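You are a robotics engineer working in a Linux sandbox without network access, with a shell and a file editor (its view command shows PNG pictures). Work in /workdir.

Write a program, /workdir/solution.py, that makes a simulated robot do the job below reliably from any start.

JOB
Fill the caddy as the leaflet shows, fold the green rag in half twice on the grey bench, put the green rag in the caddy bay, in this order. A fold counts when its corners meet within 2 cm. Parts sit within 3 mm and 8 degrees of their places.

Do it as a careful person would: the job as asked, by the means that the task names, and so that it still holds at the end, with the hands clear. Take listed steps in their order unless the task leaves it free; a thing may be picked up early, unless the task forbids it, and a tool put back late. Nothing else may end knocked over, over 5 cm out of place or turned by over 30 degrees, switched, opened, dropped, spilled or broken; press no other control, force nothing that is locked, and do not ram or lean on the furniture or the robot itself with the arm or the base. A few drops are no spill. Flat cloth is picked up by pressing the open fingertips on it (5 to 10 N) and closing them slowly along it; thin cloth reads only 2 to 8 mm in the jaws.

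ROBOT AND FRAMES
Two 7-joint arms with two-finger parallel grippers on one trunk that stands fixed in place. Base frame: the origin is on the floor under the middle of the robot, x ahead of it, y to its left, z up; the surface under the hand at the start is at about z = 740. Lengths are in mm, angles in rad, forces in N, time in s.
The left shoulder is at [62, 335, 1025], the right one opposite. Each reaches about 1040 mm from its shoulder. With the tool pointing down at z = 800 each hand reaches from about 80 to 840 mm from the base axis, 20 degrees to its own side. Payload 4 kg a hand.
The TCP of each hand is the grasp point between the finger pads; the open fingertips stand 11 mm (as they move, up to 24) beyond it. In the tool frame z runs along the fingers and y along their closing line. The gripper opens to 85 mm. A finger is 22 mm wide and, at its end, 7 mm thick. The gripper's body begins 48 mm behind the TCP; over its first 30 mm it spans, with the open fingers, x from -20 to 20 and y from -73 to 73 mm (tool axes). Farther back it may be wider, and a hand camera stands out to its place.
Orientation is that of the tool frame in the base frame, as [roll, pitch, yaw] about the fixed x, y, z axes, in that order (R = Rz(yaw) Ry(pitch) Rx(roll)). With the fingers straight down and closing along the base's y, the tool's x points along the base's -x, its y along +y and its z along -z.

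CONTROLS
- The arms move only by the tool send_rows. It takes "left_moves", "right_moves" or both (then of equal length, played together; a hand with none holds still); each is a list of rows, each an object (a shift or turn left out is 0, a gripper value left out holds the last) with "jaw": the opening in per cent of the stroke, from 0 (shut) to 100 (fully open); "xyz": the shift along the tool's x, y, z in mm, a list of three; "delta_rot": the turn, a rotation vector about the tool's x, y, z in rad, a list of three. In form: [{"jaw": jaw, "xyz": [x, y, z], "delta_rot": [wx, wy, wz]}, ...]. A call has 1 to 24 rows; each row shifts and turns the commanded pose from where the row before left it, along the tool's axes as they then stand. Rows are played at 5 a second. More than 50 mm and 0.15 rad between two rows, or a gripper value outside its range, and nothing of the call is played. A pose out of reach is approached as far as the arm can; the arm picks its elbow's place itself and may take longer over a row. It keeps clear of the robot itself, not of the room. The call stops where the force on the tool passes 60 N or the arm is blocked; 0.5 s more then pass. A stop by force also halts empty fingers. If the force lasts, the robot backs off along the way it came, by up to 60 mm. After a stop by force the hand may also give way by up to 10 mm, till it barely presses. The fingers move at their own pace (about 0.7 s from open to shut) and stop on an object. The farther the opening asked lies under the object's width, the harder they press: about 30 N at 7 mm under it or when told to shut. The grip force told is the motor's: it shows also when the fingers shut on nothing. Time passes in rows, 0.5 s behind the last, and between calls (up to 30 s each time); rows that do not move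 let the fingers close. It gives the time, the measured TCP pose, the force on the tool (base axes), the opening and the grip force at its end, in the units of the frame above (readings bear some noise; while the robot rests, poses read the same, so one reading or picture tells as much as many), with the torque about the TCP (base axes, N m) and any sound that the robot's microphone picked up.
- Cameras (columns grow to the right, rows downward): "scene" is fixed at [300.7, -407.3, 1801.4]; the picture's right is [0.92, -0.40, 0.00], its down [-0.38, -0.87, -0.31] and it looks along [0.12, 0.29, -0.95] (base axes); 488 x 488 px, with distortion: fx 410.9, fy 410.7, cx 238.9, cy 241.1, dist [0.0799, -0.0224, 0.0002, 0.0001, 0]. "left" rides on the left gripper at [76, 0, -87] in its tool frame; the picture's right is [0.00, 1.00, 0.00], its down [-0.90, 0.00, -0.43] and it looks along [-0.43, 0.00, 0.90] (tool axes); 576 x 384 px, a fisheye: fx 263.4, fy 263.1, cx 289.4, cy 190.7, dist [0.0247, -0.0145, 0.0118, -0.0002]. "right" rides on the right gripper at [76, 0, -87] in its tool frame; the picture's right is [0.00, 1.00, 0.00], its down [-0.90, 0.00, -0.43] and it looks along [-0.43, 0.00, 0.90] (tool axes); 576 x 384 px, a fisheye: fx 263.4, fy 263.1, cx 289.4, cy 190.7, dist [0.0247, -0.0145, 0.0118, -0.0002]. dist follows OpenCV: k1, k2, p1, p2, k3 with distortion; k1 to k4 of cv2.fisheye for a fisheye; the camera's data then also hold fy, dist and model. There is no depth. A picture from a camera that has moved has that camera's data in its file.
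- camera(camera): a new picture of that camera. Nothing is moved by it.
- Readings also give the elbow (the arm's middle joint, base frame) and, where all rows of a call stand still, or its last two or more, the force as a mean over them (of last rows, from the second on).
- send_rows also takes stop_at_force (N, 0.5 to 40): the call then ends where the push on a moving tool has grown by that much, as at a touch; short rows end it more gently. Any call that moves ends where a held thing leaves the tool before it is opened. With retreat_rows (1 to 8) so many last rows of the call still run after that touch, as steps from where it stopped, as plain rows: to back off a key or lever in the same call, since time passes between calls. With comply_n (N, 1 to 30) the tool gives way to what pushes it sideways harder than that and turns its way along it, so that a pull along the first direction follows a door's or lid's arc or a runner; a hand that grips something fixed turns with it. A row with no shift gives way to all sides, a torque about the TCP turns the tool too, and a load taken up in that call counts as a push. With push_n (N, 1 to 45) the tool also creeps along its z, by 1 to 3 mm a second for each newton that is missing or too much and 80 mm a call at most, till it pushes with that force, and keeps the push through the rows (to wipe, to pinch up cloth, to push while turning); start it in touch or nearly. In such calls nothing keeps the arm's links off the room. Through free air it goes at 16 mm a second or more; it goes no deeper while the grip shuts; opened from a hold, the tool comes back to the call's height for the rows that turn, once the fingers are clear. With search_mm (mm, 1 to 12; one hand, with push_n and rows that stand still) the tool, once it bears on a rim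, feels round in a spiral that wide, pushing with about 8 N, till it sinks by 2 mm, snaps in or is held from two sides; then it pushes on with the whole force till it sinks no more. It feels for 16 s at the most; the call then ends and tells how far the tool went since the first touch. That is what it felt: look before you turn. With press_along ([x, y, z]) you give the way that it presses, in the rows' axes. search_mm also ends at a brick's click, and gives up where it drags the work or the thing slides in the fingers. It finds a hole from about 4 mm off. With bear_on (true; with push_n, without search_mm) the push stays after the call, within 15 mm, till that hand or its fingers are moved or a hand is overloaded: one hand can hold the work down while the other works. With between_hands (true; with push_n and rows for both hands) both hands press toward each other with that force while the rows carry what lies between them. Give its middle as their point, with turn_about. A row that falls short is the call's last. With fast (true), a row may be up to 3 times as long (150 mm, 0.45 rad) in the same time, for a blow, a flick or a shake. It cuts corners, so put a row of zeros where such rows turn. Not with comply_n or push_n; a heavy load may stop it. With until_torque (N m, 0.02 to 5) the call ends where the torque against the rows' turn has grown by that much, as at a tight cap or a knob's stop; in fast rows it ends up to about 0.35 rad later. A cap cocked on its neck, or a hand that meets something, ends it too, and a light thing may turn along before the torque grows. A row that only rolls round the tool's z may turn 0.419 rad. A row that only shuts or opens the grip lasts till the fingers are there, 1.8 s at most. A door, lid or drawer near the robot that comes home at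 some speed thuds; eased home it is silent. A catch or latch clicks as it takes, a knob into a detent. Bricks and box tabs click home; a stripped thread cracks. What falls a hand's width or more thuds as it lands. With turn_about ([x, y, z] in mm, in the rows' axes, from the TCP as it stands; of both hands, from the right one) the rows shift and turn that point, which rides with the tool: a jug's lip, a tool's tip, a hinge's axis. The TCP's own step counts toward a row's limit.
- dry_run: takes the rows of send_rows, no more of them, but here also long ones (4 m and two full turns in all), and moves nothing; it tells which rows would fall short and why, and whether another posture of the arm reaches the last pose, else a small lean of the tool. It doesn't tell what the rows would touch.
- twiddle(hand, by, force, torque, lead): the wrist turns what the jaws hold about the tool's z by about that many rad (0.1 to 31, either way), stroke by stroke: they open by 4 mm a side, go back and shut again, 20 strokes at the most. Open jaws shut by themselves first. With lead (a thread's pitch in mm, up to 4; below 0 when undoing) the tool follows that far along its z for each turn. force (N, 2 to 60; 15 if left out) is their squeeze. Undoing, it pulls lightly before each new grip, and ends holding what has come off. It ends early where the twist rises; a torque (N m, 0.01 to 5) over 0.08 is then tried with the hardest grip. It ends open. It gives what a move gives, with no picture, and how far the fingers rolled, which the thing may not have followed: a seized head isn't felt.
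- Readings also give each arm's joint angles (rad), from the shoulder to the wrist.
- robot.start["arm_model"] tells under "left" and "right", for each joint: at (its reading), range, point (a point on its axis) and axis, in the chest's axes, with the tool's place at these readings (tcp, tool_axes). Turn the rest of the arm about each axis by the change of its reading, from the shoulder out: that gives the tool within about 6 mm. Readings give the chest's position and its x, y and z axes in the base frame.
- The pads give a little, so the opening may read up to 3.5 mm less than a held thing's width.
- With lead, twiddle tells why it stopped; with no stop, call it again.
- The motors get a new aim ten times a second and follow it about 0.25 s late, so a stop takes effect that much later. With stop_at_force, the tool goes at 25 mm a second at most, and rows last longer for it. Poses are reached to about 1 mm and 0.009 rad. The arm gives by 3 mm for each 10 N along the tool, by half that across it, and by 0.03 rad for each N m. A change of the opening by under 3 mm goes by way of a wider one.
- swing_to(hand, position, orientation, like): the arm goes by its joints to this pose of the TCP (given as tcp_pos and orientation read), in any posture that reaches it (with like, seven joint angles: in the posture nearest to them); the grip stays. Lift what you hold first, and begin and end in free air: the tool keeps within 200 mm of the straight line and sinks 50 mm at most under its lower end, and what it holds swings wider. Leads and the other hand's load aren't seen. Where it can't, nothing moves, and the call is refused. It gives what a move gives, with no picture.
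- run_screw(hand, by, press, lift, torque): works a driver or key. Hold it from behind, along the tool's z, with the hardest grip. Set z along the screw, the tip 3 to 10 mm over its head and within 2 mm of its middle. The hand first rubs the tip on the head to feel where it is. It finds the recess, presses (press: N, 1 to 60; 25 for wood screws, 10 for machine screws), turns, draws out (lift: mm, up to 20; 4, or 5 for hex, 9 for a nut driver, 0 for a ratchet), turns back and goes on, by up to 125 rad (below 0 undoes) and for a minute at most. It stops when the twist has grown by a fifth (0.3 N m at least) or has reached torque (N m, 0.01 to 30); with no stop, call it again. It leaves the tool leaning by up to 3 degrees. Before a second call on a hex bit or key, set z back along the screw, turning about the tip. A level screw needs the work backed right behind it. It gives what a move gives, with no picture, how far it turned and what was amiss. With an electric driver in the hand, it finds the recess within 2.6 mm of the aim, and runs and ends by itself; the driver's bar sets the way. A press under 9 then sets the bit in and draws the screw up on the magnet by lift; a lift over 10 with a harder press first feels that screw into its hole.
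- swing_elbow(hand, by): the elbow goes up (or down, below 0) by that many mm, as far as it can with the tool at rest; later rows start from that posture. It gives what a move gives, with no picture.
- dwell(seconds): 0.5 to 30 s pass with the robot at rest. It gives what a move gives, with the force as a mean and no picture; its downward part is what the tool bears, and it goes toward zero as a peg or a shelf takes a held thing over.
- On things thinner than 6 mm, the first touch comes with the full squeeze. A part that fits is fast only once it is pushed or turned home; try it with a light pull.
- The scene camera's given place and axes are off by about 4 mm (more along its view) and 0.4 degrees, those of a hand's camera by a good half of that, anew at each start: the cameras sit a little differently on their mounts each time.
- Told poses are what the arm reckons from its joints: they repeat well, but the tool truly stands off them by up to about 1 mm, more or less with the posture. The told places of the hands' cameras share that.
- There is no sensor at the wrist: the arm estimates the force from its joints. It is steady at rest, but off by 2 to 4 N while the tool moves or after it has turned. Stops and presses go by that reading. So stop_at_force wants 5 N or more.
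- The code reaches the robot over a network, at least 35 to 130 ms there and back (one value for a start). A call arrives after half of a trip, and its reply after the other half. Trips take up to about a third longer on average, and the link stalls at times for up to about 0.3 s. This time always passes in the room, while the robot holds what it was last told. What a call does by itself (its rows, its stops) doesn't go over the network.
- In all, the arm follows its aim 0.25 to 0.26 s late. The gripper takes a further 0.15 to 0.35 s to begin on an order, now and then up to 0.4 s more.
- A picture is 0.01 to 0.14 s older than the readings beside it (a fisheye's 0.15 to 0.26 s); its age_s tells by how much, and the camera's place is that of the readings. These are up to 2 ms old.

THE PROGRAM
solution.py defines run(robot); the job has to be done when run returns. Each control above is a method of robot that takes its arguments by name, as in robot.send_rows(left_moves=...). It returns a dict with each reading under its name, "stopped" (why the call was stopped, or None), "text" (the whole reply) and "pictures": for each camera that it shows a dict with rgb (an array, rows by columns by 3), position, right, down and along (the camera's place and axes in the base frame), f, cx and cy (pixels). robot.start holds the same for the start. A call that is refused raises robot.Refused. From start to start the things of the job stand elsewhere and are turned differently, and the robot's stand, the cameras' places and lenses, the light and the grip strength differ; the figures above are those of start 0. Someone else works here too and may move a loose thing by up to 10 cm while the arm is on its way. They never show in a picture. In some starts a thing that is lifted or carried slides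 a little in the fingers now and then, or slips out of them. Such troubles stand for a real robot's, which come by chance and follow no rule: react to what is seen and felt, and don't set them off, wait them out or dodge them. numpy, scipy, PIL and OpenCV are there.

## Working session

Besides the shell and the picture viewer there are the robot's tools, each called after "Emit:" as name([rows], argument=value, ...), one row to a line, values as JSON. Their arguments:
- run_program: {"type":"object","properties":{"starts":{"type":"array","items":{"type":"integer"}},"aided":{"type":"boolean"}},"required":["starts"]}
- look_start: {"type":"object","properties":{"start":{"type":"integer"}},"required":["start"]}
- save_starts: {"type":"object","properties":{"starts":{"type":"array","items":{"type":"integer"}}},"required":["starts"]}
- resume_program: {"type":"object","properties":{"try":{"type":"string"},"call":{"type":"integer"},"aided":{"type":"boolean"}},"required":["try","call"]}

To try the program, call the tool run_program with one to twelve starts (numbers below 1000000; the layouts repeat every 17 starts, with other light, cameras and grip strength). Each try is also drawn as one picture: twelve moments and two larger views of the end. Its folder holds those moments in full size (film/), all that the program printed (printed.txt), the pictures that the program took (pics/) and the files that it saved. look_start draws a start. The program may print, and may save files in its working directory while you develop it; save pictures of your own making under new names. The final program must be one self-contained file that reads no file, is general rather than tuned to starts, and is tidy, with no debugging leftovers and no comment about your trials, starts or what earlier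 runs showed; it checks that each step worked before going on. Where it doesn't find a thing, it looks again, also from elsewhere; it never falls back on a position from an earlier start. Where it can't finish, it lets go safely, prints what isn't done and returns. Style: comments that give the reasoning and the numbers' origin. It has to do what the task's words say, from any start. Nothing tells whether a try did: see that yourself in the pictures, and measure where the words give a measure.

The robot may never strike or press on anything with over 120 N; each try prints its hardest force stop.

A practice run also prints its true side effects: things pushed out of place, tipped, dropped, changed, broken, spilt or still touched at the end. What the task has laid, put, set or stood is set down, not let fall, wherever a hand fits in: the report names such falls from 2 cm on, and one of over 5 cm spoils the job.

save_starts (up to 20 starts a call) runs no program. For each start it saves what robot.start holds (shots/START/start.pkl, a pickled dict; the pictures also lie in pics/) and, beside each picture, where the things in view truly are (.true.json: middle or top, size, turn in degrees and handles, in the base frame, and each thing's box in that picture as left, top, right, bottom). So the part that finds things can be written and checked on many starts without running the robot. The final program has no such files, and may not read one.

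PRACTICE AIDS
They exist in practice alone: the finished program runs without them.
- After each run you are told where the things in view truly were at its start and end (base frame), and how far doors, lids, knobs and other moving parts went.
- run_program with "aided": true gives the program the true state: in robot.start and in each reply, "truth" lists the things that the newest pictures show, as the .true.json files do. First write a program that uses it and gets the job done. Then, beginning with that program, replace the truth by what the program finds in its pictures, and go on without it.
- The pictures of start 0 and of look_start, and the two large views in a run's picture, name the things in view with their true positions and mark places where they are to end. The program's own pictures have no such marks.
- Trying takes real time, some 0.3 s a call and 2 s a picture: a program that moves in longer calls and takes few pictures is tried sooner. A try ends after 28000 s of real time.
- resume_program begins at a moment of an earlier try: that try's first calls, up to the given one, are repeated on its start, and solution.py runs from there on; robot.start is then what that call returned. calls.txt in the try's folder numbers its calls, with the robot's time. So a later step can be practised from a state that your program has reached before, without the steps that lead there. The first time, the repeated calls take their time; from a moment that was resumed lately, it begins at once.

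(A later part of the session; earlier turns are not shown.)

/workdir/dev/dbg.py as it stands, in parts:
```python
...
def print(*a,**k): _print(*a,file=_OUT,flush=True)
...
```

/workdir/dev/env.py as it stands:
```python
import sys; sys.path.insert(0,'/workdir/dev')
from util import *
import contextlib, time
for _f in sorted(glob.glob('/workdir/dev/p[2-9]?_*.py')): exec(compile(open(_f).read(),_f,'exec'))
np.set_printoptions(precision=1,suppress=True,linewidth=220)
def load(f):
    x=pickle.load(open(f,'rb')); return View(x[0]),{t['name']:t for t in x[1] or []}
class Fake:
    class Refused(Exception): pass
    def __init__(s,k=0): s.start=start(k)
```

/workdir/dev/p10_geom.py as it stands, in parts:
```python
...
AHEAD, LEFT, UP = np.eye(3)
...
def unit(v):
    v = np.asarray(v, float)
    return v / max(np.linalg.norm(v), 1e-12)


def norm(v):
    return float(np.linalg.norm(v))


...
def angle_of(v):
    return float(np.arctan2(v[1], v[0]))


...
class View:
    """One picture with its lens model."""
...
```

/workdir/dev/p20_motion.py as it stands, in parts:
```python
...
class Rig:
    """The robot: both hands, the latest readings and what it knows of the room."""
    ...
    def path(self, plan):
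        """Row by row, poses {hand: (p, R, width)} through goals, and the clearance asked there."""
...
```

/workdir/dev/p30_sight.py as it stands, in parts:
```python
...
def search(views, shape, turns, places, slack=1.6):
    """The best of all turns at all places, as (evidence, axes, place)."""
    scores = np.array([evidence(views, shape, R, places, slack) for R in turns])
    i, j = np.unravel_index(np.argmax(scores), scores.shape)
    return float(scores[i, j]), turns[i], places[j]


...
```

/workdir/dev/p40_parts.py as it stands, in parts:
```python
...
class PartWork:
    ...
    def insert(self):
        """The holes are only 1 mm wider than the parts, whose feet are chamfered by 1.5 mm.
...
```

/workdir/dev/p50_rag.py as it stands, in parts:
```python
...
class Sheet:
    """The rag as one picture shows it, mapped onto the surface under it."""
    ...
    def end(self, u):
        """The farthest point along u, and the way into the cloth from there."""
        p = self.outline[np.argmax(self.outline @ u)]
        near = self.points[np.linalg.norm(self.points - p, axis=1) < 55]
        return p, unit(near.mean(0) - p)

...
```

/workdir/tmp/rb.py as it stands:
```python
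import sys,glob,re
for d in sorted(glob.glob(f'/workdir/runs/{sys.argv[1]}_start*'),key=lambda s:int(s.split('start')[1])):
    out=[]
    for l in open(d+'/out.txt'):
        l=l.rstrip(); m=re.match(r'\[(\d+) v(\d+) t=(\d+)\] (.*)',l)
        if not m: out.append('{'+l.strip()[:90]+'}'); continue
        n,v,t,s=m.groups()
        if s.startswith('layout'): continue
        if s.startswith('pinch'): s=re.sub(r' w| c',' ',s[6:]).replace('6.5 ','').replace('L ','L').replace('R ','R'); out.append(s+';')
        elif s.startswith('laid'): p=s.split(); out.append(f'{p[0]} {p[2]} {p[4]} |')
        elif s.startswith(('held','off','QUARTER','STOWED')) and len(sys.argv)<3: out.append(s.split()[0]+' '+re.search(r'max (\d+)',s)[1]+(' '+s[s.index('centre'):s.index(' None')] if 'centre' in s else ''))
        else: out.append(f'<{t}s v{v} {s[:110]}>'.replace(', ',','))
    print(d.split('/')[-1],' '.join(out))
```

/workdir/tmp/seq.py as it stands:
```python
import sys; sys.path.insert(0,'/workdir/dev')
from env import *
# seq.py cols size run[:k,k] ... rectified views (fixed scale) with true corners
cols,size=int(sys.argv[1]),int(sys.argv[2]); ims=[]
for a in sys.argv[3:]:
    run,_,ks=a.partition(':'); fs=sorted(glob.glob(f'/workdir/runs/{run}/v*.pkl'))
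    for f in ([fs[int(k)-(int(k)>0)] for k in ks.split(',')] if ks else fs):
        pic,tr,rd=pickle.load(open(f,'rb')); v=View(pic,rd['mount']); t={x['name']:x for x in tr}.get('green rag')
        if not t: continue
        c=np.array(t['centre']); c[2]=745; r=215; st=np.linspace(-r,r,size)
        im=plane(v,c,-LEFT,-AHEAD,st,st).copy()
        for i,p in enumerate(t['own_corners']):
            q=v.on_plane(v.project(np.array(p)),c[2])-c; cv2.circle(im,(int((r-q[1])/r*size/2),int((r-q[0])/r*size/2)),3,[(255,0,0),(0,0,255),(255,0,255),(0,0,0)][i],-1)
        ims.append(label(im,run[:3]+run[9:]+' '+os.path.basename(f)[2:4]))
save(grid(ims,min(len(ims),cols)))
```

Emit:
run_program(starts=[0,1,3,5,6,7,8,10,11,12,13,14], aided=true)

```text
start 0: the program ran to its end; ended at 412 s after 177 calls; force stops 0; side effects: none; picture: runs/052_start0/film.png
truly, at the start (base frame, mm): paint caddy middle [492.0, -81.0, 757.0], turned -95.0 degrees; orange dropper bottle middle [410.0, -421.0, 787.0], turned -20.0 degrees; brown dropper bottle middle [363.0, -315.0, 779.0], turned 171.0 degrees; grey dropper bottle middle [343.0, -450.0, 779.0], turned -26.0 degrees; yellow pigment jar middle [598.0, -497.0, 761.0], turned -53.0 degrees; white rinsing cup middle [408.0, -501.0, 772.0], turned 14.0 degrees; red stippling brush middle [460.0, -385.0, 818.0], turned -90.0 degrees; green rag middle [520.0, 229.0, 759.0], its own corners [[514.0, 293.0, 763.0], [443.0, 257.0, 745.0], [611.0, 113.0, 741.0], [623.0, 260.0, 741.0]], 35% lying open; grey bench top [725.0, -20.0, 740.0], turned -90.0 degrees; caddy bay top [487.0, -143.0, 746.0], turned -95.0 degrees; bottle board middle [465.0, -385.0, 753.0], turned -90.0 degrees; paint caddy leaflet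 middle [811.0, -142.0, 873.0], turned -83.0 degrees
truly, at the end (base frame, mm): paint caddy middle [492.0, -81.0, 757.0], turned -95.0 degrees; orange dropper bottle middle [410.0, -421.0, 787.0], turned -20.0 degrees; brown dropper bottle middle [363.0, -315.0, 779.0], turned 171.0 degrees; grey dropper bottle middle [343.0, -450.0, 779.0], turned -26.0 degrees; yellow pigment jar middle [598.0, -497.0, 761.0], turned -53.0 degrees; white rinsing cup middle [408.0, -501.0, 772.0], turned 14.0 degrees; red stippling brush middle [460.0, -385.0, 818.0], turned -90.0 degrees; green rag middle [579.0, 377.0, 747.0], its own corners [[385.0, 450.0, 741.0], [661.0, 447.0, 741.0], [623.0, 200.0, 748.0], [653.0, 437.0, 747.0]], 38% lying open; grey bench top [725.0, -20.0, 740.0], turned -90.0 degrees; caddy bay top [487.0, -143.0, 746.0], turned -95.0 degrees; orange t-shirt middle [922.0, 478.0, 784.0], its own corners (two of the hem, then the upper outer ends) [[828.0, 470.0, 743.0], [932.0, 497.0, 742.0], [841.0, 349.0, 752.0], [853.0, 538.0, 741.0]], the middle of its top edge [1032.0, 446.0, 745.0], 12% lying open; rusty roadside barrier middle [655.0, 813.0, 752.0], turned -86.0 degrees; paint caddy leaflet middle [811.0, -142.0, 873.0], turned -83.0 degrees

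start 1: the program ran to its end; ended at 374 s after 159 calls; force stops 0; side effects: none; picture: runs/052_start1/film.png
truly, at the start (base frame, mm): paint caddy middle [553.0, -85.0, 757.0], turned 72.0 degrees; orange dropper bottle middle [379.0, -378.0, 779.0], turned -81.0 degrees; brown dropper bottle middle [452.0, -418.0, 787.0], turned -132.0 degrees; grey dropper bottle middle [611.0, -415.0, 779.0], turned 62.0 degrees; yellow pigment jar middle [672.0, -418.0, 761.0], turned -35.0 degrees; white rinsing cup middle [604.0, -330.0, 768.0], turned 23.0 degrees; red stippling brush middle [487.0, -417.0, 818.0], turned -97.0 degrees; green rag middle [531.0, 202.0, 760.0], its own corners [[538.0, 252.0, 741.0], [454.0, 192.0, 741.0], [600.0, 253.0, 761.0], [632.0, 218.0, 741.0]], 21% lying open; grey bench top [775.0, -70.0, 740.0], turned -90.0 degrees; caddy bay top [572.0, -26.0, 746.0], turned 72.0 degrees; bottle board middle [492.0, -418.0, 753.0], turned -97.0 degrees; paint caddy leaflet middle [873.0, -187.0, 873.0], turned -80.0 degrees
truly, at the end (base frame, mm): paint caddy middle [553.0, -85.0, 757.0], turned 72.0 degrees; orange dropper bottle middle [379.0, -378.0, 779.0], turned -81.0 degrees; brown dropper bottle middle [452.0, -418.0, 787.0], turned -132.0 degrees; grey dropper bottle middle [611.0, -415.0, 779.0], turned 62.0 degrees; yellow pigment jar middle [672.0, -418.0, 761.0], turned -35.0 degrees; white rinsing cup middle [604.0, -330.0, 768.0], turned 23.0 degrees; red stippling brush middle [487.0, -417.0, 818.0], turned -97.0 degrees; green rag middle [529.0, -31.0, 761.0], its own corners [[412.0, 29.0, 741.0], [428.0, -101.0, 766.0], [556.0, 61.0, 747.0], [541.0, 64.0, 747.0]], 38% lying open; grey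 bench top [775.0, -70.0, 740.0], turned -90.0 degrees; caddy bay top [572.0, -26.0, 746.0], turned 72.0 degrees; bottle board middle [492.0, -418.0, 753.0], turned -97.0 degrees; paint caddy leaflet middle [873.0, -187.0, 873.0], turned -80.0 degrees

start 3: the program ran to its end; ended at 380 s after 158 calls; force stops 0; side effects: paint rag is still touched; picture: runs/052_start3/film.png
truly, at the start (base frame, mm): paint caddy middle [438.0, -218.0, 757.0], turned 102.0 degrees; orange dropper bottle middle [605.0, -649.0, 779.0], turned -97.0 degrees; brown dropper bottle middle [558.0, -640.0, 779.0], turned 130.0 degrees; grey dropper bottle middle [295.0, -559.0, 779.0], turned -57.0 degrees; yellow pigment jar middle [430.0, -565.0, 769.0], turned -8.0 degrees; white rinsing cup middle [289.0, -496.0, 768.0], turned 7.0 degrees; red stippling brush middle [438.0, -521.0, 818.0], turned -87.0 degrees; green rag middle [492.0, 45.0, 761.0], its own corners [[470.0, 107.0, 741.0], [407.0, 51.0, 743.0], [452.0, 25.0, 779.0], [575.0, 111.0, 741.0]], 24% lying open; grey bench top [675.0, -170.0, 740.0], turned -90.0 degrees; caddy bay top [425.0, -158.0, 746.0], turned 102.0 degrees; bottle board middle [443.0, -521.0, 753.0], turned -87.0 degrees; paint caddy leaflet middle [762.0, -254.0, 873.0], turned -90.0 degrees
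truly, at the end (base frame, mm): paint caddy middle [438.0, -218.0, 757.0], turned 102.0 degrees; orange dropper bottle middle [605.0, -649.0, 779.0], turned -97.0 degrees; brown dropper bottle middle [558.0, -640.0, 779.0], turned 130.0 degrees; grey dropper bottle middle [295.0, -559.0, 779.0], turned -57.0 degrees; yellow pigment jar middle [430.0, -565.0, 769.0], turned -8.0 degrees; white rinsing cup middle [289.0, -496.0, 768.0], turned 7.0 degrees; red stippling brush middle [438.0, -521.0, 818.0], turned -87.0 degrees; green rag middle [452.0, 87.0, 756.0], its own corners [[576.0, -27.0, 741.0], [459.0, 107.0, 741.0], [290.0, 179.0, 741.0], [484.0, 54.0, 744.0]], 32% lying open; grey bench top [675.0, -170.0, 740.0], turned -90.0 degrees; caddy bay top [425.0, -158.0, 746.0], turned 102.0 degrees; rusty roadside barrier middle [605.0, 663.0, 752.0], turned -86.0 degrees; orange pigment tin middle [725.0, 693.0, 749.0], turned -100.0 degrees; paint caddy leaflet middle [762.0, -254.0, 873.0], turned -90.0 degrees; orange t-shirt middle [872.0, 328.0, 784.0], its own corners (two of the hem, then the upper outer ends) [[778.0, 320.0, 743.0], [882.0, 347.0, 742.0], [791.0, 199.0, 752.0], [803.0, 388.0, 741.0]], the middle of its top edge [982.0, 296.0, 745.0], 12% lying open

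start 5: the program ran to its end; ended at 364 s after 160 calls; force stops 0; side effects: none; picture: runs/052_start5/film.png
truly, at the start (base frame, mm): paint caddy middle [495.0, -194.0, 757.0], turned 78.0 degrees; orange dropper bottle middle [393.0, -491.0, 779.0], turned -88.0 degrees; brown dropper bottle middle [427.0, -538.0, 779.0], turned -67.0 degrees; grey dropper bottle middle [628.0, -422.0, 779.0], turned 55.0 degrees; yellow pigment jar middle [418.0, -622.0, 761.0], turned 23.0 degrees; white rinsing cup middle [444.0, -706.0, 768.0], turned 161.0 degrees; red stippling brush middle [572.0, -613.0, 818.0], turned -90.0 degrees; green rag middle [534.0, 106.0, 768.0], its own corners [[560.0, 150.0, 744.0], [464.0, 121.0, 741.0], [493.0, 109.0, 788.0], [656.0, 127.0, 741.0]], 21% lying open; caddy bay top [508.0, -134.0, 746.0], turned 78.0 degrees; bottle board middle [577.0, -613.0, 753.0], turned -90.0 degrees
truly, at the end (base frame, mm): paint caddy middle [495.0, -194.0, 757.0], turned 78.0 degrees; orange dropper bottle middle [393.0, -491.0, 779.0], turned -88.0 degrees; brown dropper bottle middle [427.0, -538.0, 779.0], turned -67.0 degrees; grey dropper bottle middle [628.0, -422.0, 779.0], turned 55.0 degrees; yellow pigment jar middle [418.0, -622.0, 761.0], turned 23.0 degrees; white rinsing cup middle [444.0, -706.0, 768.0], turned 161.0 degrees; red stippling brush middle [572.0, -613.0, 818.0], turned -90.0 degrees; green rag middle [499.0, -129.0, 750.0], its own corners [[442.0, -45.0, 747.0], [439.0, -52.0, 747.0], [452.0, -53.0, 747.0], [443.0, -57.0, 751.0]], 27% lying open; caddy bay top [508.0, -134.0, 746.0], turned 78.0 degrees; bottle board middle [577.0, -613.0, 753.0], turned -90.0 degrees; paint caddy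 leaflet middle [813.0, -254.0, 873.0], turned -79.0 degrees

start 6: the program ran to its end; ended at 330 s after 180 calls; force stops 0; side effects: none; picture: runs/052_start6/film.png
truly, at the start (base frame, mm): paint caddy middle [551.0, -118.0, 757.0], turned -97.0 degrees; orange dropper bottle middle [419.0, -465.0, 779.0], turned 145.0 degrees; brown dropper bottle middle [411.0, -411.0, 779.0], turned 22.0 degrees; grey dropper bottle middle [506.0, -519.0, 787.0], turned -104.0 degrees; yellow pigment jar middle [585.0, -365.0, 769.0], turned 100.0 degrees; white rinsing cup middle [637.0, -498.0, 768.0], turned -93.0 degrees; red stippling brush middle [519.0, -432.0, 818.0], turned -94.0 degrees; green rag middle [518.0, 212.0, 764.0], its own corners [[528.0, 263.0, 741.0], [433.0, 227.0, 743.0], [498.0, 241.0, 809.0], [627.0, 235.0, 741.0]], 24% lying open; grey bench top [775.0, -70.0, 740.0], turned -90.0 degrees; caddy bay top [543.0, -180.0, 746.0], turned -97.0 degrees; bottle board middle [524.0, -432.0, 753.0], turned -94.0 degrees; paint caddy leaflet middle [847.0, -185.0, 873.0], turned -100.0 degrees
truly, at the end (base frame, mm): paint caddy middle [551.0, -118.0, 757.0], turned -97.0 degrees; orange dropper bottle middle [419.0, -465.0, 779.0], turned 145.0 degrees; brown dropper bottle middle [411.0, -411.0, 779.0], turned 22.0 degrees; grey dropper bottle middle [506.0, -519.0, 787.0], turned -104.0 degrees; yellow pigment jar middle [585.0, -365.0, 769.0], turned 100.0 degrees; white rinsing cup middle [637.0, -498.0, 768.0], turned -93.0 degrees; red stippling brush middle [519.0, -432.0, 818.0], turned -94.0 degrees; green rag middle [509.0, 288.0, 745.0], its own corners [[388.0, 153.0, 741.0], [626.0, 131.0, 744.0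], [656.0, 427.0, 741.0], [430.0, 424.0, 741.0]], 78% lying open; grey bench top [775.0, -70.0, 740.0], turned -90.0 degrees; caddy bay top [543.0, -180.0, 746.0], turned -97.0 degrees

start 7: the program ran to its end; ended at 377 s after 170 calls; force stops 0; side effects: none; picture: runs/052_start7/film.png
truly, at the start (base frame, mm): paint caddy middle [503.0, -161.0, 757.0], turned 74.0 degrees; orange dropper bottle middle [356.0, -534.0, 779.0], turned 50.0 degrees; brown dropper bottle middle [344.0, -604.0, 779.0], turned 17.0 degrees; grey dropper bottle middle [403.0, -435.0, 779.0], turned -105.0 degrees; yellow pigment jar middle [446.0, -609.0, 761.0], turned 75.0 degrees; white rinsing cup middle [340.0, -421.0, 768.0], turned -22.0 degrees; red stippling brush middle [507.0, -474.0, 818.0], turned -86.0 degrees; green rag middle [503.0, 131.0, 761.0], its own corners [[513.0, 172.0, 741.0], [409.0, 126.0, 749.0], [466.0, 164.0, 791.0], [602.0, 200.0, 742.0]], 22% lying open; grey bench top [725.0, -120.0, 740.0], turned -90.0 degrees; caddy bay top [520.0, -102.0, 746.0], turned 74.0 degrees; bottle board middle [512.0, -474.0, 753.0], turned -86.0 degrees
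truly, at the end (base frame, mm): paint caddy middle [503.0, -161.0, 757.0], turned 74.0 degrees; orange dropper bottle middle [356.0, -534.0, 779.0], turned 50.0 degrees; brown dropper bottle middle [344.0, -604.0, 779.0], turned 17.0 degrees; grey dropper bottle middle [403.0, -435.0, 779.0], turned -105.0 degrees; yellow pigment jar middle [446.0, -609.0, 761.0], turned 75.0 degrees; white rinsing cup middle [340.0, -421.0, 768.0], turned -22.0 degrees; red stippling brush middle [507.0, -474.0, 818.0], turned -86.0 degrees; green rag middle [550.0, 227.0, 747.0], its own corners [[425.0, 219.0, 741.0], [384.0, 311.0, 742.0], [672.0, 368.0, 742.0], [603.0, 168.0, 759.0]], 66% lying open; grey bench top [725.0, -120.0, 740.0], turned -90.0 degrees; caddy bay top [520.0, -102.0, 746.0], turned 74.0 degrees; orange t-shirt middle [922.0, 378.0, 784.0], its own corners (two of the hem, then the upper outer ends) [[828.0, 370.0, 743.0], [932.0, 397.0, 742.0], [841.0, 249.0, 752.0], [853.0, 438.0, 741.0]], the middle of its top edge [1032.0, 346.0, 745.0], 12% lying open; rusty roadside barrier middle [655.0, 713.0, 752.0], turned -86.0 degrees; paint caddy leaflet middle [818.0, -218.0, 873.0], turned -100.0 degrees; orange pigment tin middle [775.0, 743.0, 749.0], turned -100.0 degrees

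start 8: the program ran to its end; ended at 229 s after 152 calls; force stops 0; side effects: none; picture: runs/052_start8/film.png
truly, at the start (base frame, mm): paint caddy middle [525.0, -154.0, 757.0], turned 66.0 degrees; orange dropper bottle middle [616.0, -393.0, 779.0], turned -40.0 degrees; brown dropper bottle middle [591.0, -543.0, 779.0], turned -94.0 degrees; grey dropper bottle middle [652.0, -538.0, 779.0], turned 79.0 degrees; yellow pigment jar middle [547.0, -405.0, 769.0], turned -11.0 degrees; white rinsing cup middle [428.0, -530.0, 774.0], turned 101.0 degrees; red stippling brush middle [500.0, -488.0, 818.0], turned -90.0 degrees; green rag middle [505.0, 169.0, 763.0], its own corners [[521.0, 202.0, 741.0], [424.0, 175.0, 741.0], [454.0, 184.0, 781.0], [628.0, 207.0, 741.0]], 20% lying open; grey bench top [775.0, -120.0, 740.0], turned -90.0 degrees; caddy bay top [550.0, -97.0, 746.0], turned 66.0 degrees; bottle board middle [505.0, -488.0, 753.0], turned -90.0 degrees; paint caddy leaflet middle [852.0, -236.0, 873.0], turned -95.0 degrees
truly, at the end (base frame, mm): paint caddy middle [525.0, -154.0, 757.0], turned 66.0 degrees; orange dropper bottle middle [616.0, -393.0, 779.0], turned -40.0 degrees; brown dropper bottle middle [591.0, -543.0, 779.0], turned -94.0 degrees; grey dropper bottle middle [652.0, -538.0, 779.0], turned 79.0 degrees; yellow pigment jar middle [547.0, -405.0, 769.0], turned -11.0 degrees; white rinsing cup middle [428.0, -530.0, 774.0], turned 101.0 degrees; red stippling brush middle [500.0, -488.0, 818.0], turned -90.0 degrees; green rag middle [518.0, 272.0, 746.0], its own corners [[632.0, 193.0, 741.0], [651.0, 405.0, 742.0], [409.0, 383.0, 741.0], [378.0, 209.0, 743.0]], 69% lying open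; grey bench top [775.0, -120.0, 740.0], turned -90.0 degrees; caddy bay top [550.0, -97.0, 746.0], turned 66.0 degrees

start 10: the program ran to its end; ended at 168 s after 82 calls; force stops 0; side effects: none; picture: runs/052_start10/film.png
truly, at the start (base frame, mm): paint caddy middle [469.0, -215.0, 757.0], turned -79.0 degrees; orange dropper bottle middle [382.0, -634.0, 787.0], turned -115.0 degrees; brown dropper bottle middle [538.0, -566.0, 779.0], turned 158.0 degrees; grey dropper bottle middle [296.0, -470.0, 779.0], turned 39.0 degrees; yellow pigment jar middle [440.0, -551.0, 769.0], turned 130.0 degrees; white rinsing cup middle [345.0, -707.0, 772.0], turned -6.0 degrees; red stippling brush middle [416.0, -593.0, 818.0], turned -93.0 degrees; green rag middle [450.0, 39.0, 764.0], its own corners [[456.0, 72.0, 741.0], [363.0, 25.0, 741.0], [389.0, 52.0, 790.0], [538.0, 79.0, 741.0]], 19% lying open; grey bench top [675.0, -220.0, 740.0], turned -90.0 degrees; caddy bay top [481.0, -276.0, 746.0], turned -79.0 degrees; bottle board middle [421.0, -593.0, 753.0], turned -93.0 degrees; paint caddy leaflet middle [762.0, -331.0, 873.0], turned -86.0 degrees
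truly, at the end (base frame, mm): paint caddy middle [469.0, -215.0, 757.0], turned -79.0 degrees; orange dropper bottle middle [382.0, -634.0, 787.0], turned -115.0 degrees; brown dropper bottle middle [538.0, -566.0, 779.0], turned 158.0 degrees; grey dropper bottle middle [296.0, -470.0, 779.0], turned 39.0 degrees; yellow pigment jar middle [440.0, -551.0, 769.0], turned 130.0 degrees; white rinsing cup middle [345.0, -707.0, 772.0], turned -6.0 degrees; red stippling brush middle [416.0, -593.0, 818.0], turned -93.0 degrees; green rag middle [454.0, 168.0, 743.0], its own corners [[607.0, 29.0, 741.0], [588.0, 324.0, 743.0], [294.0, 293.0, 741.0], [344.0, 53.0, 741.0]], 94% lying open; grey bench top [675.0, -220.0, 740.0], turned -90.0 degrees; caddy bay top [481.0, -276.0, 746.0], turned -79.0 degrees

start 11: the program ran to its end; ended at 279 s after 230 calls; force stops 0; side effects: none; picture: runs/052_start11/film.png
truly, at the start (base frame, mm): paint caddy middle [535.0, -97.0, 757.0], turned -99.0 degrees; orange dropper bottle middle [681.0, -437.0, 779.0], turned 11.0 degrees; brown dropper bottle middle [653.0, -518.0, 779.0], turned 106.0 degrees; grey dropper bottle middle [386.0, -511.0, 779.0], turned 7.0 degrees; yellow pigment jar middle [423.0, -411.0, 761.0], turned 65.0 degrees; white rinsing cup middle [413.0, -589.0, 768.0], turned 54.0 degrees; red stippling brush middle [537.0, -488.0, 818.0], turned -87.0 degrees; green rag middle [552.0, 155.0, 762.0], its own corners [[527.0, 211.0, 759.0], [487.0, 166.0, 741.0], [561.0, 141.0, 794.0], [658.0, 171.0, 741.0]], 24% lying open; grey bench top [775.0, -120.0, 740.0], turned -90.0 degrees; caddy bay top [525.0, -158.0, 746.0], turned -99.0 degrees; bottle board middle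 [542.0, -488.0, 753.0], turned -87.0 degrees
truly, at the end (base frame, mm): paint caddy middle [535.0, -97.0, 757.0], turned -99.0 degrees; orange dropper bottle middle [681.0, -437.0, 779.0], turned 11.0 degrees; brown dropper bottle middle [653.0, -518.0, 779.0], turned 106.0 degrees; grey dropper bottle middle [386.0, -511.0, 779.0], turned 7.0 degrees; yellow pigment jar middle [423.0, -411.0, 761.0], turned 65.0 degrees; white rinsing cup middle [413.0, -589.0, 768.0], turned 54.0 degrees; red stippling brush middle [537.0, -488.0, 818.0], turned -87.0 degrees; green rag middle [655.0, 539.0, 759.0], its own corners [[604.0, 540.0, 755.0], [640.0, 456.0, 756.0], [686.0, 526.0, 741.0], [566.0, 513.0, 765.0]], 17% lying open; grey bench top [775.0, -120.0, 740.0], turned -90.0 degrees; caddy bay top [525.0, -158.0, 746.0], turned -99.0 degrees

start 12: the program ran to its end; ended at 349 s after 150 calls; force stops 0; side effects: none; picture: runs/052_start12/film.png
truly, at the start (base frame, mm): paint caddy middle [489.0, -94.0, 757.0], turned 72.0 degrees; orange dropper bottle middle [444.0, -558.0, 779.0], turned -46.0 degrees; brown dropper bottle middle [427.0, -359.0, 787.0], turned 166.0 degrees; grey dropper bottle middle [579.0, -421.0, 752.0], turned -98.0 degrees; yellow pigment jar middle [354.0, -342.0, 761.0], turned -113.0 degrees; white rinsing cup middle [654.0, -600.0, 768.0], turned 24.0 degrees; red stippling brush middle [469.0, -410.0, 818.0], turned -94.0 degrees; green rag middle [503.0, 232.0, 765.0], its own corners [[511.0, 268.0, 762.0], [406.0, 253.0, 744.0], [456.0, 277.0, 788.0], [608.0, 265.0, 741.0]], 21% lying open; grey bench top [725.0, -70.0, 740.0], turned -90.0 degrees; caddy bay top [508.0, -35.0, 746.0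], turned 72.0 degrees; bottle board middle [474.0, -410.0, 753.0], turned -94.0 degrees; paint caddy leaflet middle [779.0, -157.0, 873.0], turned -92.0 degrees
truly, at the end (base frame, mm): paint caddy middle [489.0, -94.0, 757.0], turned 72.0 degrees; orange dropper bottle middle [444.0, -558.0, 779.0], turned -46.0 degrees; brown dropper bottle middle [427.0, -359.0, 787.0], turned 166.0 degrees; grey dropper bottle middle [579.0, -421.0, 752.0], turned -98.0 degrees; yellow pigment jar middle [354.0, -342.0, 761.0], turned -113.0 degrees; white rinsing cup middle [654.0, -600.0, 768.0], turned 24.0 degrees; red stippling brush middle [469.0, -410.0, 818.0], turned -94.0 degrees; green rag middle [387.0, 308.0, 746.0], its own corners [[499.0, 322.0, 741.0], [284.0, 480.0, 755.0], [518.0, 335.0, 745.0], [356.0, 105.0, 741.0]], 47% lying open; grey bench top [725.0, -70.0, 740.0], turned -90.0 degrees; caddy bay top [508.0, -35.0, 746.0], turned 72.0 degrees; orange t-shirt middle [922.0, 428.0, 784.0], its own corners (two of the hem, then the upper outer ends) [[828.0, 420.0, 743.0], [932.0, 447.0, 742.0], [841.0, 299.0, 752.0], [853.0, 488.0, 741.0]], the middle of its top edge [1032.0, 396.0, 745.0], 12% lying open

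start 13: the program ran to its end; ended at 384 s after 169 calls; force stops 0; side effects: none; picture: runs/052_start13/film.png
truly, at the start (base frame, mm): paint caddy middle [386.0, -133.0, 757.0], turned 111.0 degrees; orange dropper bottle middle [480.0, -621.0, 779.0], turned -28.0 degrees; brown dropper bottle middle [489.0, -397.0, 779.0], turned -45.0 degrees; grey dropper bottle middle [247.0, -416.0, 779.0], turned -87.0 degrees; yellow pigment jar middle [370.0, -505.0, 769.0], turned -92.0 degrees; white rinsing cup middle [522.0, -494.0, 768.0], turned 79.0 degrees; red stippling brush middle [350.0, -447.0, 818.0], turned -94.0 degrees; green rag middle [415.0, 176.0, 764.0], its own corners [[432.0, 210.0, 741.0], [338.0, 187.0, 741.0], [344.0, 195.0, 778.0], [511.0, 211.0, 741.0]], 19% lying open; grey bench top [625.0, -70.0, 740.0], turned -90.0 degrees; caddy bay top [364.0, -74.0, 746.0], turned 111.0 degrees; bottle board middle [355.0, -448.0, 753.0], turned -94.0 degrees; paint caddy leaflet middle [710.0, -179.0, 873.0], turned -76.0 degrees
truly, at the end (base frame, mm): paint caddy middle [386.0, -133.0, 757.0], turned 111.0 degrees; orange dropper bottle middle [480.0, -621.0, 779.0], turned -28.0 degrees; brown dropper bottle middle [489.0, -397.0, 779.0], turned -45.0 degrees; grey dropper bottle middle [247.0, -416.0, 779.0], turned -87.0 degrees; yellow pigment jar middle [370.0, -505.0, 769.0], turned -92.0 degrees; white rinsing cup middle [522.0, -494.0, 768.0], turned 79.0 degrees; red stippling brush middle [350.0, -447.0, 818.0], turned -94.0 degrees; green rag middle [510.0, 302.0, 745.0], its own corners [[383.0, 439.0, 741.0], [400.0, 155.0, 741.0], [630.0, 147.0, 758.0], [638.0, 434.0, 741.0]], 82% lying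 open; grey bench top [625.0, -70.0, 740.0], turned -90.0 degrees; caddy bay top [364.0, -74.0, 746.0], turned 111.0 degrees; orange t-shirt middle [822.0, 428.0, 784.0], its own corners (two of the hem, then the upper outer ends) [[728.0, 419.0, 743.0], [832.0, 447.0, 742.0], [741.0, 299.0, 752.0], [753.0, 487.0, 741.0]], the middle of its top edge [932.0, 395.0, 745.0], 12% lying open; paint caddy leaflet middle [710.0, -179.0, 873.0], turned -76.0 degrees; rusty roadside barrier middle [555.0, 763.0, 752.0], turned -86.0 degrees; orange pigment tin middle [675.0, 792.0, 749.0], turned -100.0 degrees

start 14: the program ran to its end; ended at 335 s after 152 calls; force stops 0; side effects: none; picture: runs/052_start14/film.png
truly, at the start (base frame, mm): paint caddy middle [512.0, -195.0, 757.0], turned -91.0 degrees; orange dropper bottle middle [613.0, -446.0, 779.0], turned 31.0 degrees; brown dropper bottle middle [634.0, -731.0, 779.0], turned 31.0 degrees; grey dropper bottle middle [658.0, -603.0, 779.0], turned -88.0 degrees; yellow pigment jar middle [422.0, -461.0, 761.0], turned -178.0 degrees; white rinsing cup middle [502.0, -713.0, 768.0], turned -146.0 degrees; red stippling brush middle [510.0, -535.0, 818.0], turned -90.0 degrees; green rag middle [501.0, 127.0, 763.0], its own corners [[530.0, 158.0, 741.0], [412.0, 128.0, 741.0], [480.0, 184.0, 763.0], [598.0, 123.0, 741.0]], 21% lying open; grey bench top [775.0, -170.0, 740.0], turned -90.0 degrees; caddy bay top [511.0, -257.0, 746.0], turned -91.0 degrees; bottle board middle [515.0, -535.0, 753.0], turned -90.0 degrees
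truly, at the end (base frame, mm): paint caddy middle [512.0, -195.0, 757.0], turned -91.0 degrees; orange dropper bottle middle [613.0, -446.0, 779.0], turned 31.0 degrees; brown dropper bottle middle [634.0, -731.0, 779.0], turned 31.0 degrees; grey dropper bottle middle [658.0, -603.0, 779.0], turned -88.0 degrees; yellow pigment jar middle [422.0, -461.0, 761.0], turned -178.0 degrees; white rinsing cup middle [502.0, -713.0, 768.0], turned -146.0 degrees; red stippling brush middle [510.0, -535.0, 818.0], turned -90.0 degrees; green rag middle [589.0, 177.0, 752.0], its own corners [[416.0, 224.0, 743.0], [699.0, 290.0, 749.0], [717.0, 87.0, 745.0], [534.0, 131.0, 741.0]], 48% lying open; grey bench top [775.0, -170.0, 740.0], turned -90.0 degrees; caddy bay top [511.0, -257.0, 746.0], turned -91.0 degrees; orange t-shirt middle [972.0, 328.0, 784.0], its own corners (two of the hem, then the upper outer ends) [[878.0, 319.0, 743.0], [982.0, 347.0, 742.0], [891.0, 199.0, 752.0], [903.0, 387.0, 741.0]], the middle of its top edge [1082.0, 295.0, 745.0], 12% lying open; rusty roadside barrier middle [705.0, 663.0, 752.0], turned -86.0 degrees; paint caddy leaflet middle [857.0, -284.0, 873.0], turned -96.0 degrees; orange pigment tin middle [825.0, 692.0, 749.0], turned -100.0 degrees
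```

```bash
cd /workdir; python3 tmp/rb.py 052 | python3 -c "
import sys,re
for l in sys.stdin:
    l=re.sub(r'(\{[^}]*\} )(?:(?:<\d+s v\d+ OPEN> )?\1)+',r'\1* ',l); print(l[:1500])"
```

```text
052_start0 <22s v1 OPEN> L2.9 2@34; R5.5 0@45; laid< 305 0.37 | 6 L0.0 3@39; L2.9 3@28; laid> 160 0.35 | <137s v4 OPEN> L4.4 2@37; {rag: the left hand cannot reach [455. 328. 984.]} <168s v5 OPEN> L3.6 0@31; R3.6 1@46; laid< 286 0.25 | 6 L2.1 1@38; {!109 STOP stopped in row 4 (left hand): the held thing left the tool; the commanded pose i} {rag: the rag slipped} <272s v8 OPEN> L3.6 2@100; L2.9 0@40; R3.2 2@41; laid< 355 0.25 | 6 L0.0 3@43; L3.2 3@21; laid> 183 0.34 | <412s v11 TIME>

052_start1 <22s v1 OPEN> L3.2 3@21; R2.8 0@55; {rag: the way is blocked by the other arm} <100s v3 OPEN> L6.4 2@4; L3.2 0@27; R4.0 2@30; laid< 324 0.34 | 6 L2.4 1@35; laid> 176 0.71 | L2.4 0@32 R2.4 1@30; laid< 248 0.83 | <282s v8 FOLD1 line at [87.2,132.0] z [1,1,15,1]> L2.4 0@93 R2.4 2@123; laid> 243 0.49 | <319s v9 HALF top-bottom [[-25,12],[-10,5]] z [-9,9,1,-7] [297.9 141.6   0.9]> held 37 off 39 QUARTER 39 <353s v11 BAY 145 -0.3 -1.6 -0.0 2.4 [[-53,-58,-61,-65],[-17,-19,5,-29],[-170,-131,-130,-127]]> STOWED 206 centre [-43.2  -5.   15. ] <374s v12 END max 206 x [-72,-56,72,57] y [16,-114,48,51] z [1,26,7,7]>

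052_start3 <24s v1 OPEN> L3.6 3@22; L5.2 0@18; R6.0 3@15; laid< 254 0.33 | 6 L0.0 1@45; L3.6 1@31; laid> 244 0.31 | <181s v5 OPEN> L1.6 0@16; R2.8 2@36; laid< 331 0.43 | 6 L1.6 1@33; laid> 209 0.53 | <280s v8 OPEN> L2.8 2@36; R3.2 0@45; laid< 325 0.41 | 6 L0.8 1@34; {rag: the rag slipped} <380s v10 TIME>

052_start5 <24s v1 OPEN> L4.4 3@28; L2.0 1@36; R2.0 3@33; laid< 325 0.41 | 6 L3.7 0@21; laid> 201 0.39 | <150s v5 OPEN> L2.4 1@34; R1.7 2@16; laid< 189 0.68 | 6 L0.0 3@39; L2.4 3@37; laid> 244 0.87 | <266s v8 FOLD1 line at [147.7,147.8] z [1,1,1,1]> L2.4 3@103 R2.4 2@124; laid> 244 0.47 | <309s v9 HALF top-bottom [[-8,-1],[-14,8]] z [-9,1,1,-7] [297.8 142.2   0.9]> held 19 off 19 QUARTER 19 <344s v11 BAY 133 -0.2 -1.6 -0.0 4.1 [[-71,-63,-69,-55],[-4,12,16,-5],[-138,-140,-130,-132]]> STOWED 13 centre [-8.9  4.4  4. ] <364s v12 END max 13 x [-2,-5,8,-1] y [7,0,-1,-5] z [7,7,7,11]>

052_start6 <22s v1 OPEN> L3.1 3@17; R1.6 1@45; laid< 249 0.39 | 6 L1.9 0@35; laid> 198 0.63 | <124s v4 OPEN> L1.9 3@40; R1.9 1@44; laid< 360 0.53 | 6 L0.0 2@41; L2.4 2@34; laid> 196 0.77 | L2.4 3@24 R2.4 0@28; laid< 244 0.77 | {rag: the way is blocked by the other arm} * <307s v7 TROUBLE the rag could not be spread> {rag: the rag could not be spread} {rag: the way is blocked by the other arm} * <330s v7 TIME>

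052_start7 <22s v1 OPEN> L2.7 3@69; R1.1 1@51; 8 R0.0 1@60; 9.5 R3.2 0@52; laid< 250 0.27 | 6 L3.2 2@23; laid> 202 0.52 | <146s v4 OPEN> L1.9 3@17; {!82 STOP stopped in row 2 (right hand): the held thing left the tool; the commanded pose i} {rag: stopped in row 2 (right hand): the held thing left the tool; the commanded pose is no} <198s v6 OPEN> L1.9 2@39; R2.7 3@56; laid< 287 0.43 | {!122 STOP stopped in row 2 (left hand): the held thing left the tool; the commanded pose i} {rag: stopped in row 2 (left hand): the held thing left the tool; the commanded pose is now} <284s v9 OPEN> L2.4 1@34; R2.4 3@22; laid< 301 0.39 | 6 L2.4 2@36; laid> 145 0.53 | <377s v11 TIME>

052_start8 <21s v1 OPEN> L3.1 3@35; R2.4 1@46; laid< 224 0.41 | 6 L0.0 1@51; L2.4 1@37; laid> 136 0.63 | L2.4 2@21 R2.1 3@39; laid< 211 0.66 | {rag: the way is blocked by the other arm} * <196s v4 TROUBLE the rag could not be spread> {rag: the rag could not be spread} {rag: the way is blocked by the other arm} * <228s v4 TROUBLE the rag could not be spread> {rag: the rag could not be spread}

052_start10 <19s v1 OPEN> L2.9 3@21; R2.5 0@52; laid< 189 0.43 | 6 L0.0 1@42; L2.5 1@33; laid> 144 0.59 | L2.5 2@22 R2.1 3@30; laid< 210 0.85 | <160s v5 FOLD1 line at [-103.6,139.6] z [1,3,1,1]> <160s v5 TROUBLE the way is blocked by the other arm> {rag: the way is blocked by the other arm} <165s v6 FOLD1 line at [-103.5,139.6] z [1,3,1,1]> <165s v6 TROUBLE the way is blocked by the other arm> {rag: the way is blocked by the other arm}

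052_start11 <25s v1 OPEN> {!14 STOP stopped in row 2 (left hand): the held thing left the tool; the commanded pose is} {rag: stopped in row 2 (left hand): the held thing left the tool; the commanded pose is now} <44s v2 OPEN> L4.8 1@18; {rag: no end of the rag can be taken} * <172s v21 TROUBLE the rag could not be spread> {rag: the rag could not be spread} <176s v22 OPEN> {rag: no end of the rag can be taken} * <277s v41 TROUBLE the rag could not be spread> {rag: the rag could not be spread}

052_start12 <21s v1 OPEN> L2.5 3@27; R2.0 1@49; laid< 298 0.38 | 6 L2.5 0@38; laid> 187 0.72 | L2.5 3@31 R2.0 2@21; laid< 205 0.81 | L2.5 0@30 R2.5 1@26; laid> 253 0.86 | L2.5 3@29 R2.8 2@23; laid< 253 0.82 | <248s v7 OPEN> L2.5 1@30; R0.8 3@40; 8 R0.0 3@44; 9.5 R2.0 3@42; laid< 372 0.42 | {!148 STOP stopped in row 2 (left hand): the held thing left the tool; the commanded pose i} {rag: stopped in row 2 (left hand): the held thing left the tool; the commanded pose is now} <349s v9 TIME>

052_start13 <20s v1 OPEN> L2.8 3@31; {rag: the right hand cannot reach [499. 327. 765.]} <70s v3 OPEN> L1.6 1@39; R2.1 3@44; laid< 349 0.42 | 6 L0.0 0@53; L2.3 0@45; laid> 183 0.83 | L2.3 1@28 R2.3 2@22; laid< 257 0.83 | L2.3 0@27 R2.3 3@25; laid> 263 0.87 | L2.3 1@28 R2.3 2@24; laid< 259 0.87 | <302s v9 OPEN> L2.8 0@36; R2.3 2@45; laid< 371 0.37 | 6 L1.6 3@38; laid> 200 0.8 | <384s v11 TIME>

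052_start14 <19s v1 OPEN> L2.8 3@23; R0.0 1@52; 8 R2.4 1@43; laid< 224 0.43 | 6 L2.4 0@35; laid> 201 0.64 | <125s v4 OPEN> L2.0 3@42; {rag: the way is blocked by the other arm} <164s v6 OPEN> L6.0 1@32; L3.2 3@57; {!104 ['right hand out of reach, : row 7 (row 7: the arm would meet the other arm; short by} {rag: a move fell short} <247s v9 OPEN> L2.4 0@38; R4.8 2@37; laid< 321 0.4 | 6 L1.6 1@4; laid> 174 0.43 | <335s v11 TIME>
```

```bash
cd /workdir; export OMP_NUM_THREADS=1; python3 tmp/seq.py 7 215 052_start0:3,4,7,10,11 052_start1:6,7,8 052_start3:4,5,7,8,10 052_start5:4,5,7,8 052_start6:3,4,6,7 052_start8:3,4 052_start10:3,4,5 052_start12:3,4,5,6,7 052_start13:5,6,7,8,9,11 052_start14:3,4,10,11
```

```text
(no output)
```

View /workdir/tmp/a.png

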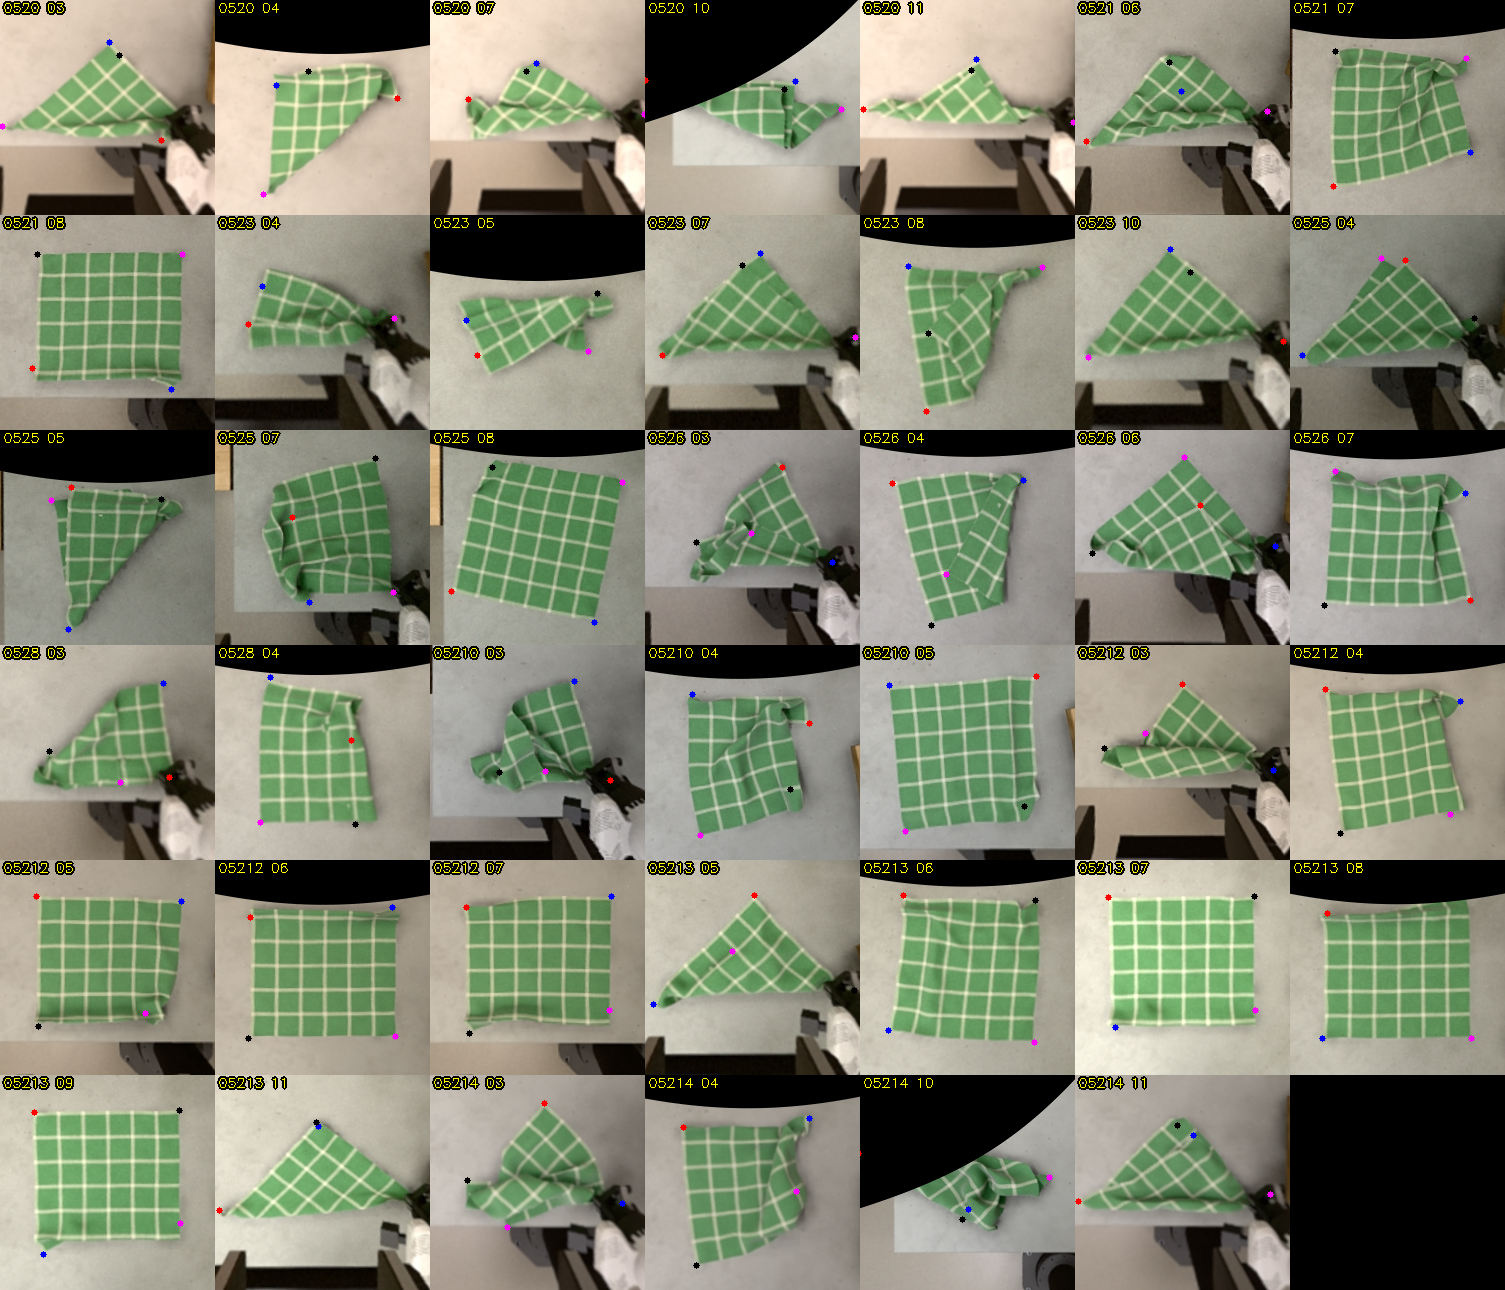

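```bash
cd /workdir/dev; export OMP_NUM_THREADS=1; cat > ../tmp/e.py <<'E'
import sys,json,re; sys.path.insert(0,'/workdir/dev')
from env import *
for k,v in ((0,3),(0,7),(0,11),(1,6),(3,7),(3,10),(5,4),(6,6),(8,3),(10,3),(12,3),(13,5),(13,11),(14,3),(14,11)):
    f=glob.glob(f'/workdir/runs/052_start{k}/v{v:03d}*')[0]
    pic,tr,rd=pickle.load(open(f,'rb')); n=int(re.search(r'_(\d+)l',f)[1])
    rig=Rig(Fake(k)); rig.readings.update(rd)
    L,R=rig.hands; sheet=Sheet(View(pic)); c=np.array([t for t in tr if t['name']=='green rag'][0]['own_corners'])
    tip=sheet.end(AHEAD)[0]; e=unit((tip-R.tip)*[1,1,0]); inw=np.cross(UP,e)
    o=np.argsort(np.linalg.norm(c-tip,axis=1))[:2]
    recs=[json.loads(l) for l in open(f'/workdir/runs/052_start{k}/log.jsonl')][n:n+7]
    out=[]
    for r in recs:
        if r['control']=='send_rows' and r['args'].get('push_n'):
            rig.readings.update(r); out.append(np.round([(L.tip-tip)@e,(L.tip-tip)@inw,L.tip[2]-740,L.width]).tolist())
    print(k,v,round(norm((tip-R.tip)[:2])),round(angle_of(e),2),[np.round([(c[i]-tip)@e,(c[i]-tip)@inw,c[i,2]-740]).astype(int).tolist() for i in o],out[:2])
E
python3 ../tmp/e.py; sed -n 1,12p ../runs/052_start11/out.txt | cut -c1-220; python3 ../tmp/seq.py 6 250 052_start11:1,2,3 052_start13:7,8 052_start12:6
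```

```text
0 3 183 0.66 [[5, -5, 1], [-27, -6, 1]] [[-32.0, 8.0, 5.0, 40.0], [-32.0, 28.0, 3.0, 0.0]]
0 7 190 1.04 [[-4, -5, 4], [5, 19, 1]] [[-34.0, 7.0, 5.0, 40.0], [-35.0, 28.0, 4.0, 3.0]]
0 11 170 0.99 [[6, -7, 4], [4, 16, 5]] [[-35.0, 8.0, 6.0, 40.0], [-36.0, 28.0, 5.0, 0.0]]
1 6 204 0.9 [[-4, 17, 1], [-59, 48, 1]] [[-35.0, 9.0, 4.0, 41.0], [-35.0, 29.0, 3.0, 4.0]]
3 7 227 0.72 [[4, -3, 1], [11, 40, 2]] [[-30.0, 7.0, 3.0, 40.0], [-31.0, 28.0, 2.0, 2.0]]
3 10 247 0.81 [[0, -6, 1], [-60, 0, 1]] [[-24.0, 6.0, 2.0, 40.0], [-24.0, 26.0, 1.0, 1.0]]
5 4 225 0.79 [[5, 0, 4], [-32, -30, 1]] [[-31.0, 9.0, 4.0, 40.0], [-31.0, 29.0, 2.0, 4.0]]
6 6 228 0.68 [[1, -1, 1], [-94, 36, 4]] [[-28.0, 9.0, 3.0, 40.0], [-28.0, 28.0, 2.0, 0.0]]
8 3 178 0.07 [[1, -17, 6], [-191, -17, 1]] [[-35.0, 4.0, 6.0, 40.0], [-40.0, 23.0, 4.0, 0.0]]
10 3 181 0.2 [[2, -10, 10], [-152, 86, 29]] [[-33.0, 7.0, 6.0, 40.0], [-36.0, 27.0, 3.0, 0.0]]
12 3 205 0.78 [[8, -4, 1], [-9, 120, 1]] [[-35.0, 8.0, 4.0, 41.0], [-36.0, 28.0, 2.0, 2.0]]
13 5 222 0.72 [[9, -7, 4], [-47, 99, 4]] [[-32.0, 7.0, 7.0, 40.0], [-31.0, 27.0, 7.0, 0.0]]
13 11 231 0.88 [[7, 2, 5], [-1, 6, 13]] [[-29.0, 8.0, 3.0, 40.0], [-29.0, 28.0, 4.0, 2.0]]
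14 3 208 0.51 [[8, -4, 1], [-52, 206, 1]] [[-33.0, 7.0, 5.0, 40.0], [-33.0, 27.0, 4.0, 2.0]]
14 11 207 0.69 [[-4, 18, 1], [-39, 7, 9]] [[-36.0, 9.0, 4.0, 40.0], [-36.0, 30.0, 3.0, 2.0]]
[6 v0 t=19] layout 11
[10 v1 t=25] OPEN
  !14 STOP stopped in row 2 (left hand): the held thing left the tool; the commanded pose is now the measured one
rag: stopped in row 2 (left hand): the held thing left the tool; the commanded pose is now the measured one
[20 v2 t=44] OPEN
[25 v2 t=54] pinch 6.5 L w4.8 c1@18
rag: no end of the rag can be taken
[39 v4 t=79] OPEN
rag: no end of the rag can be taken
[44 v5 t=84] OPEN
rag: no end of the rag can be taken
[49 v6 t=90] OPEN
```

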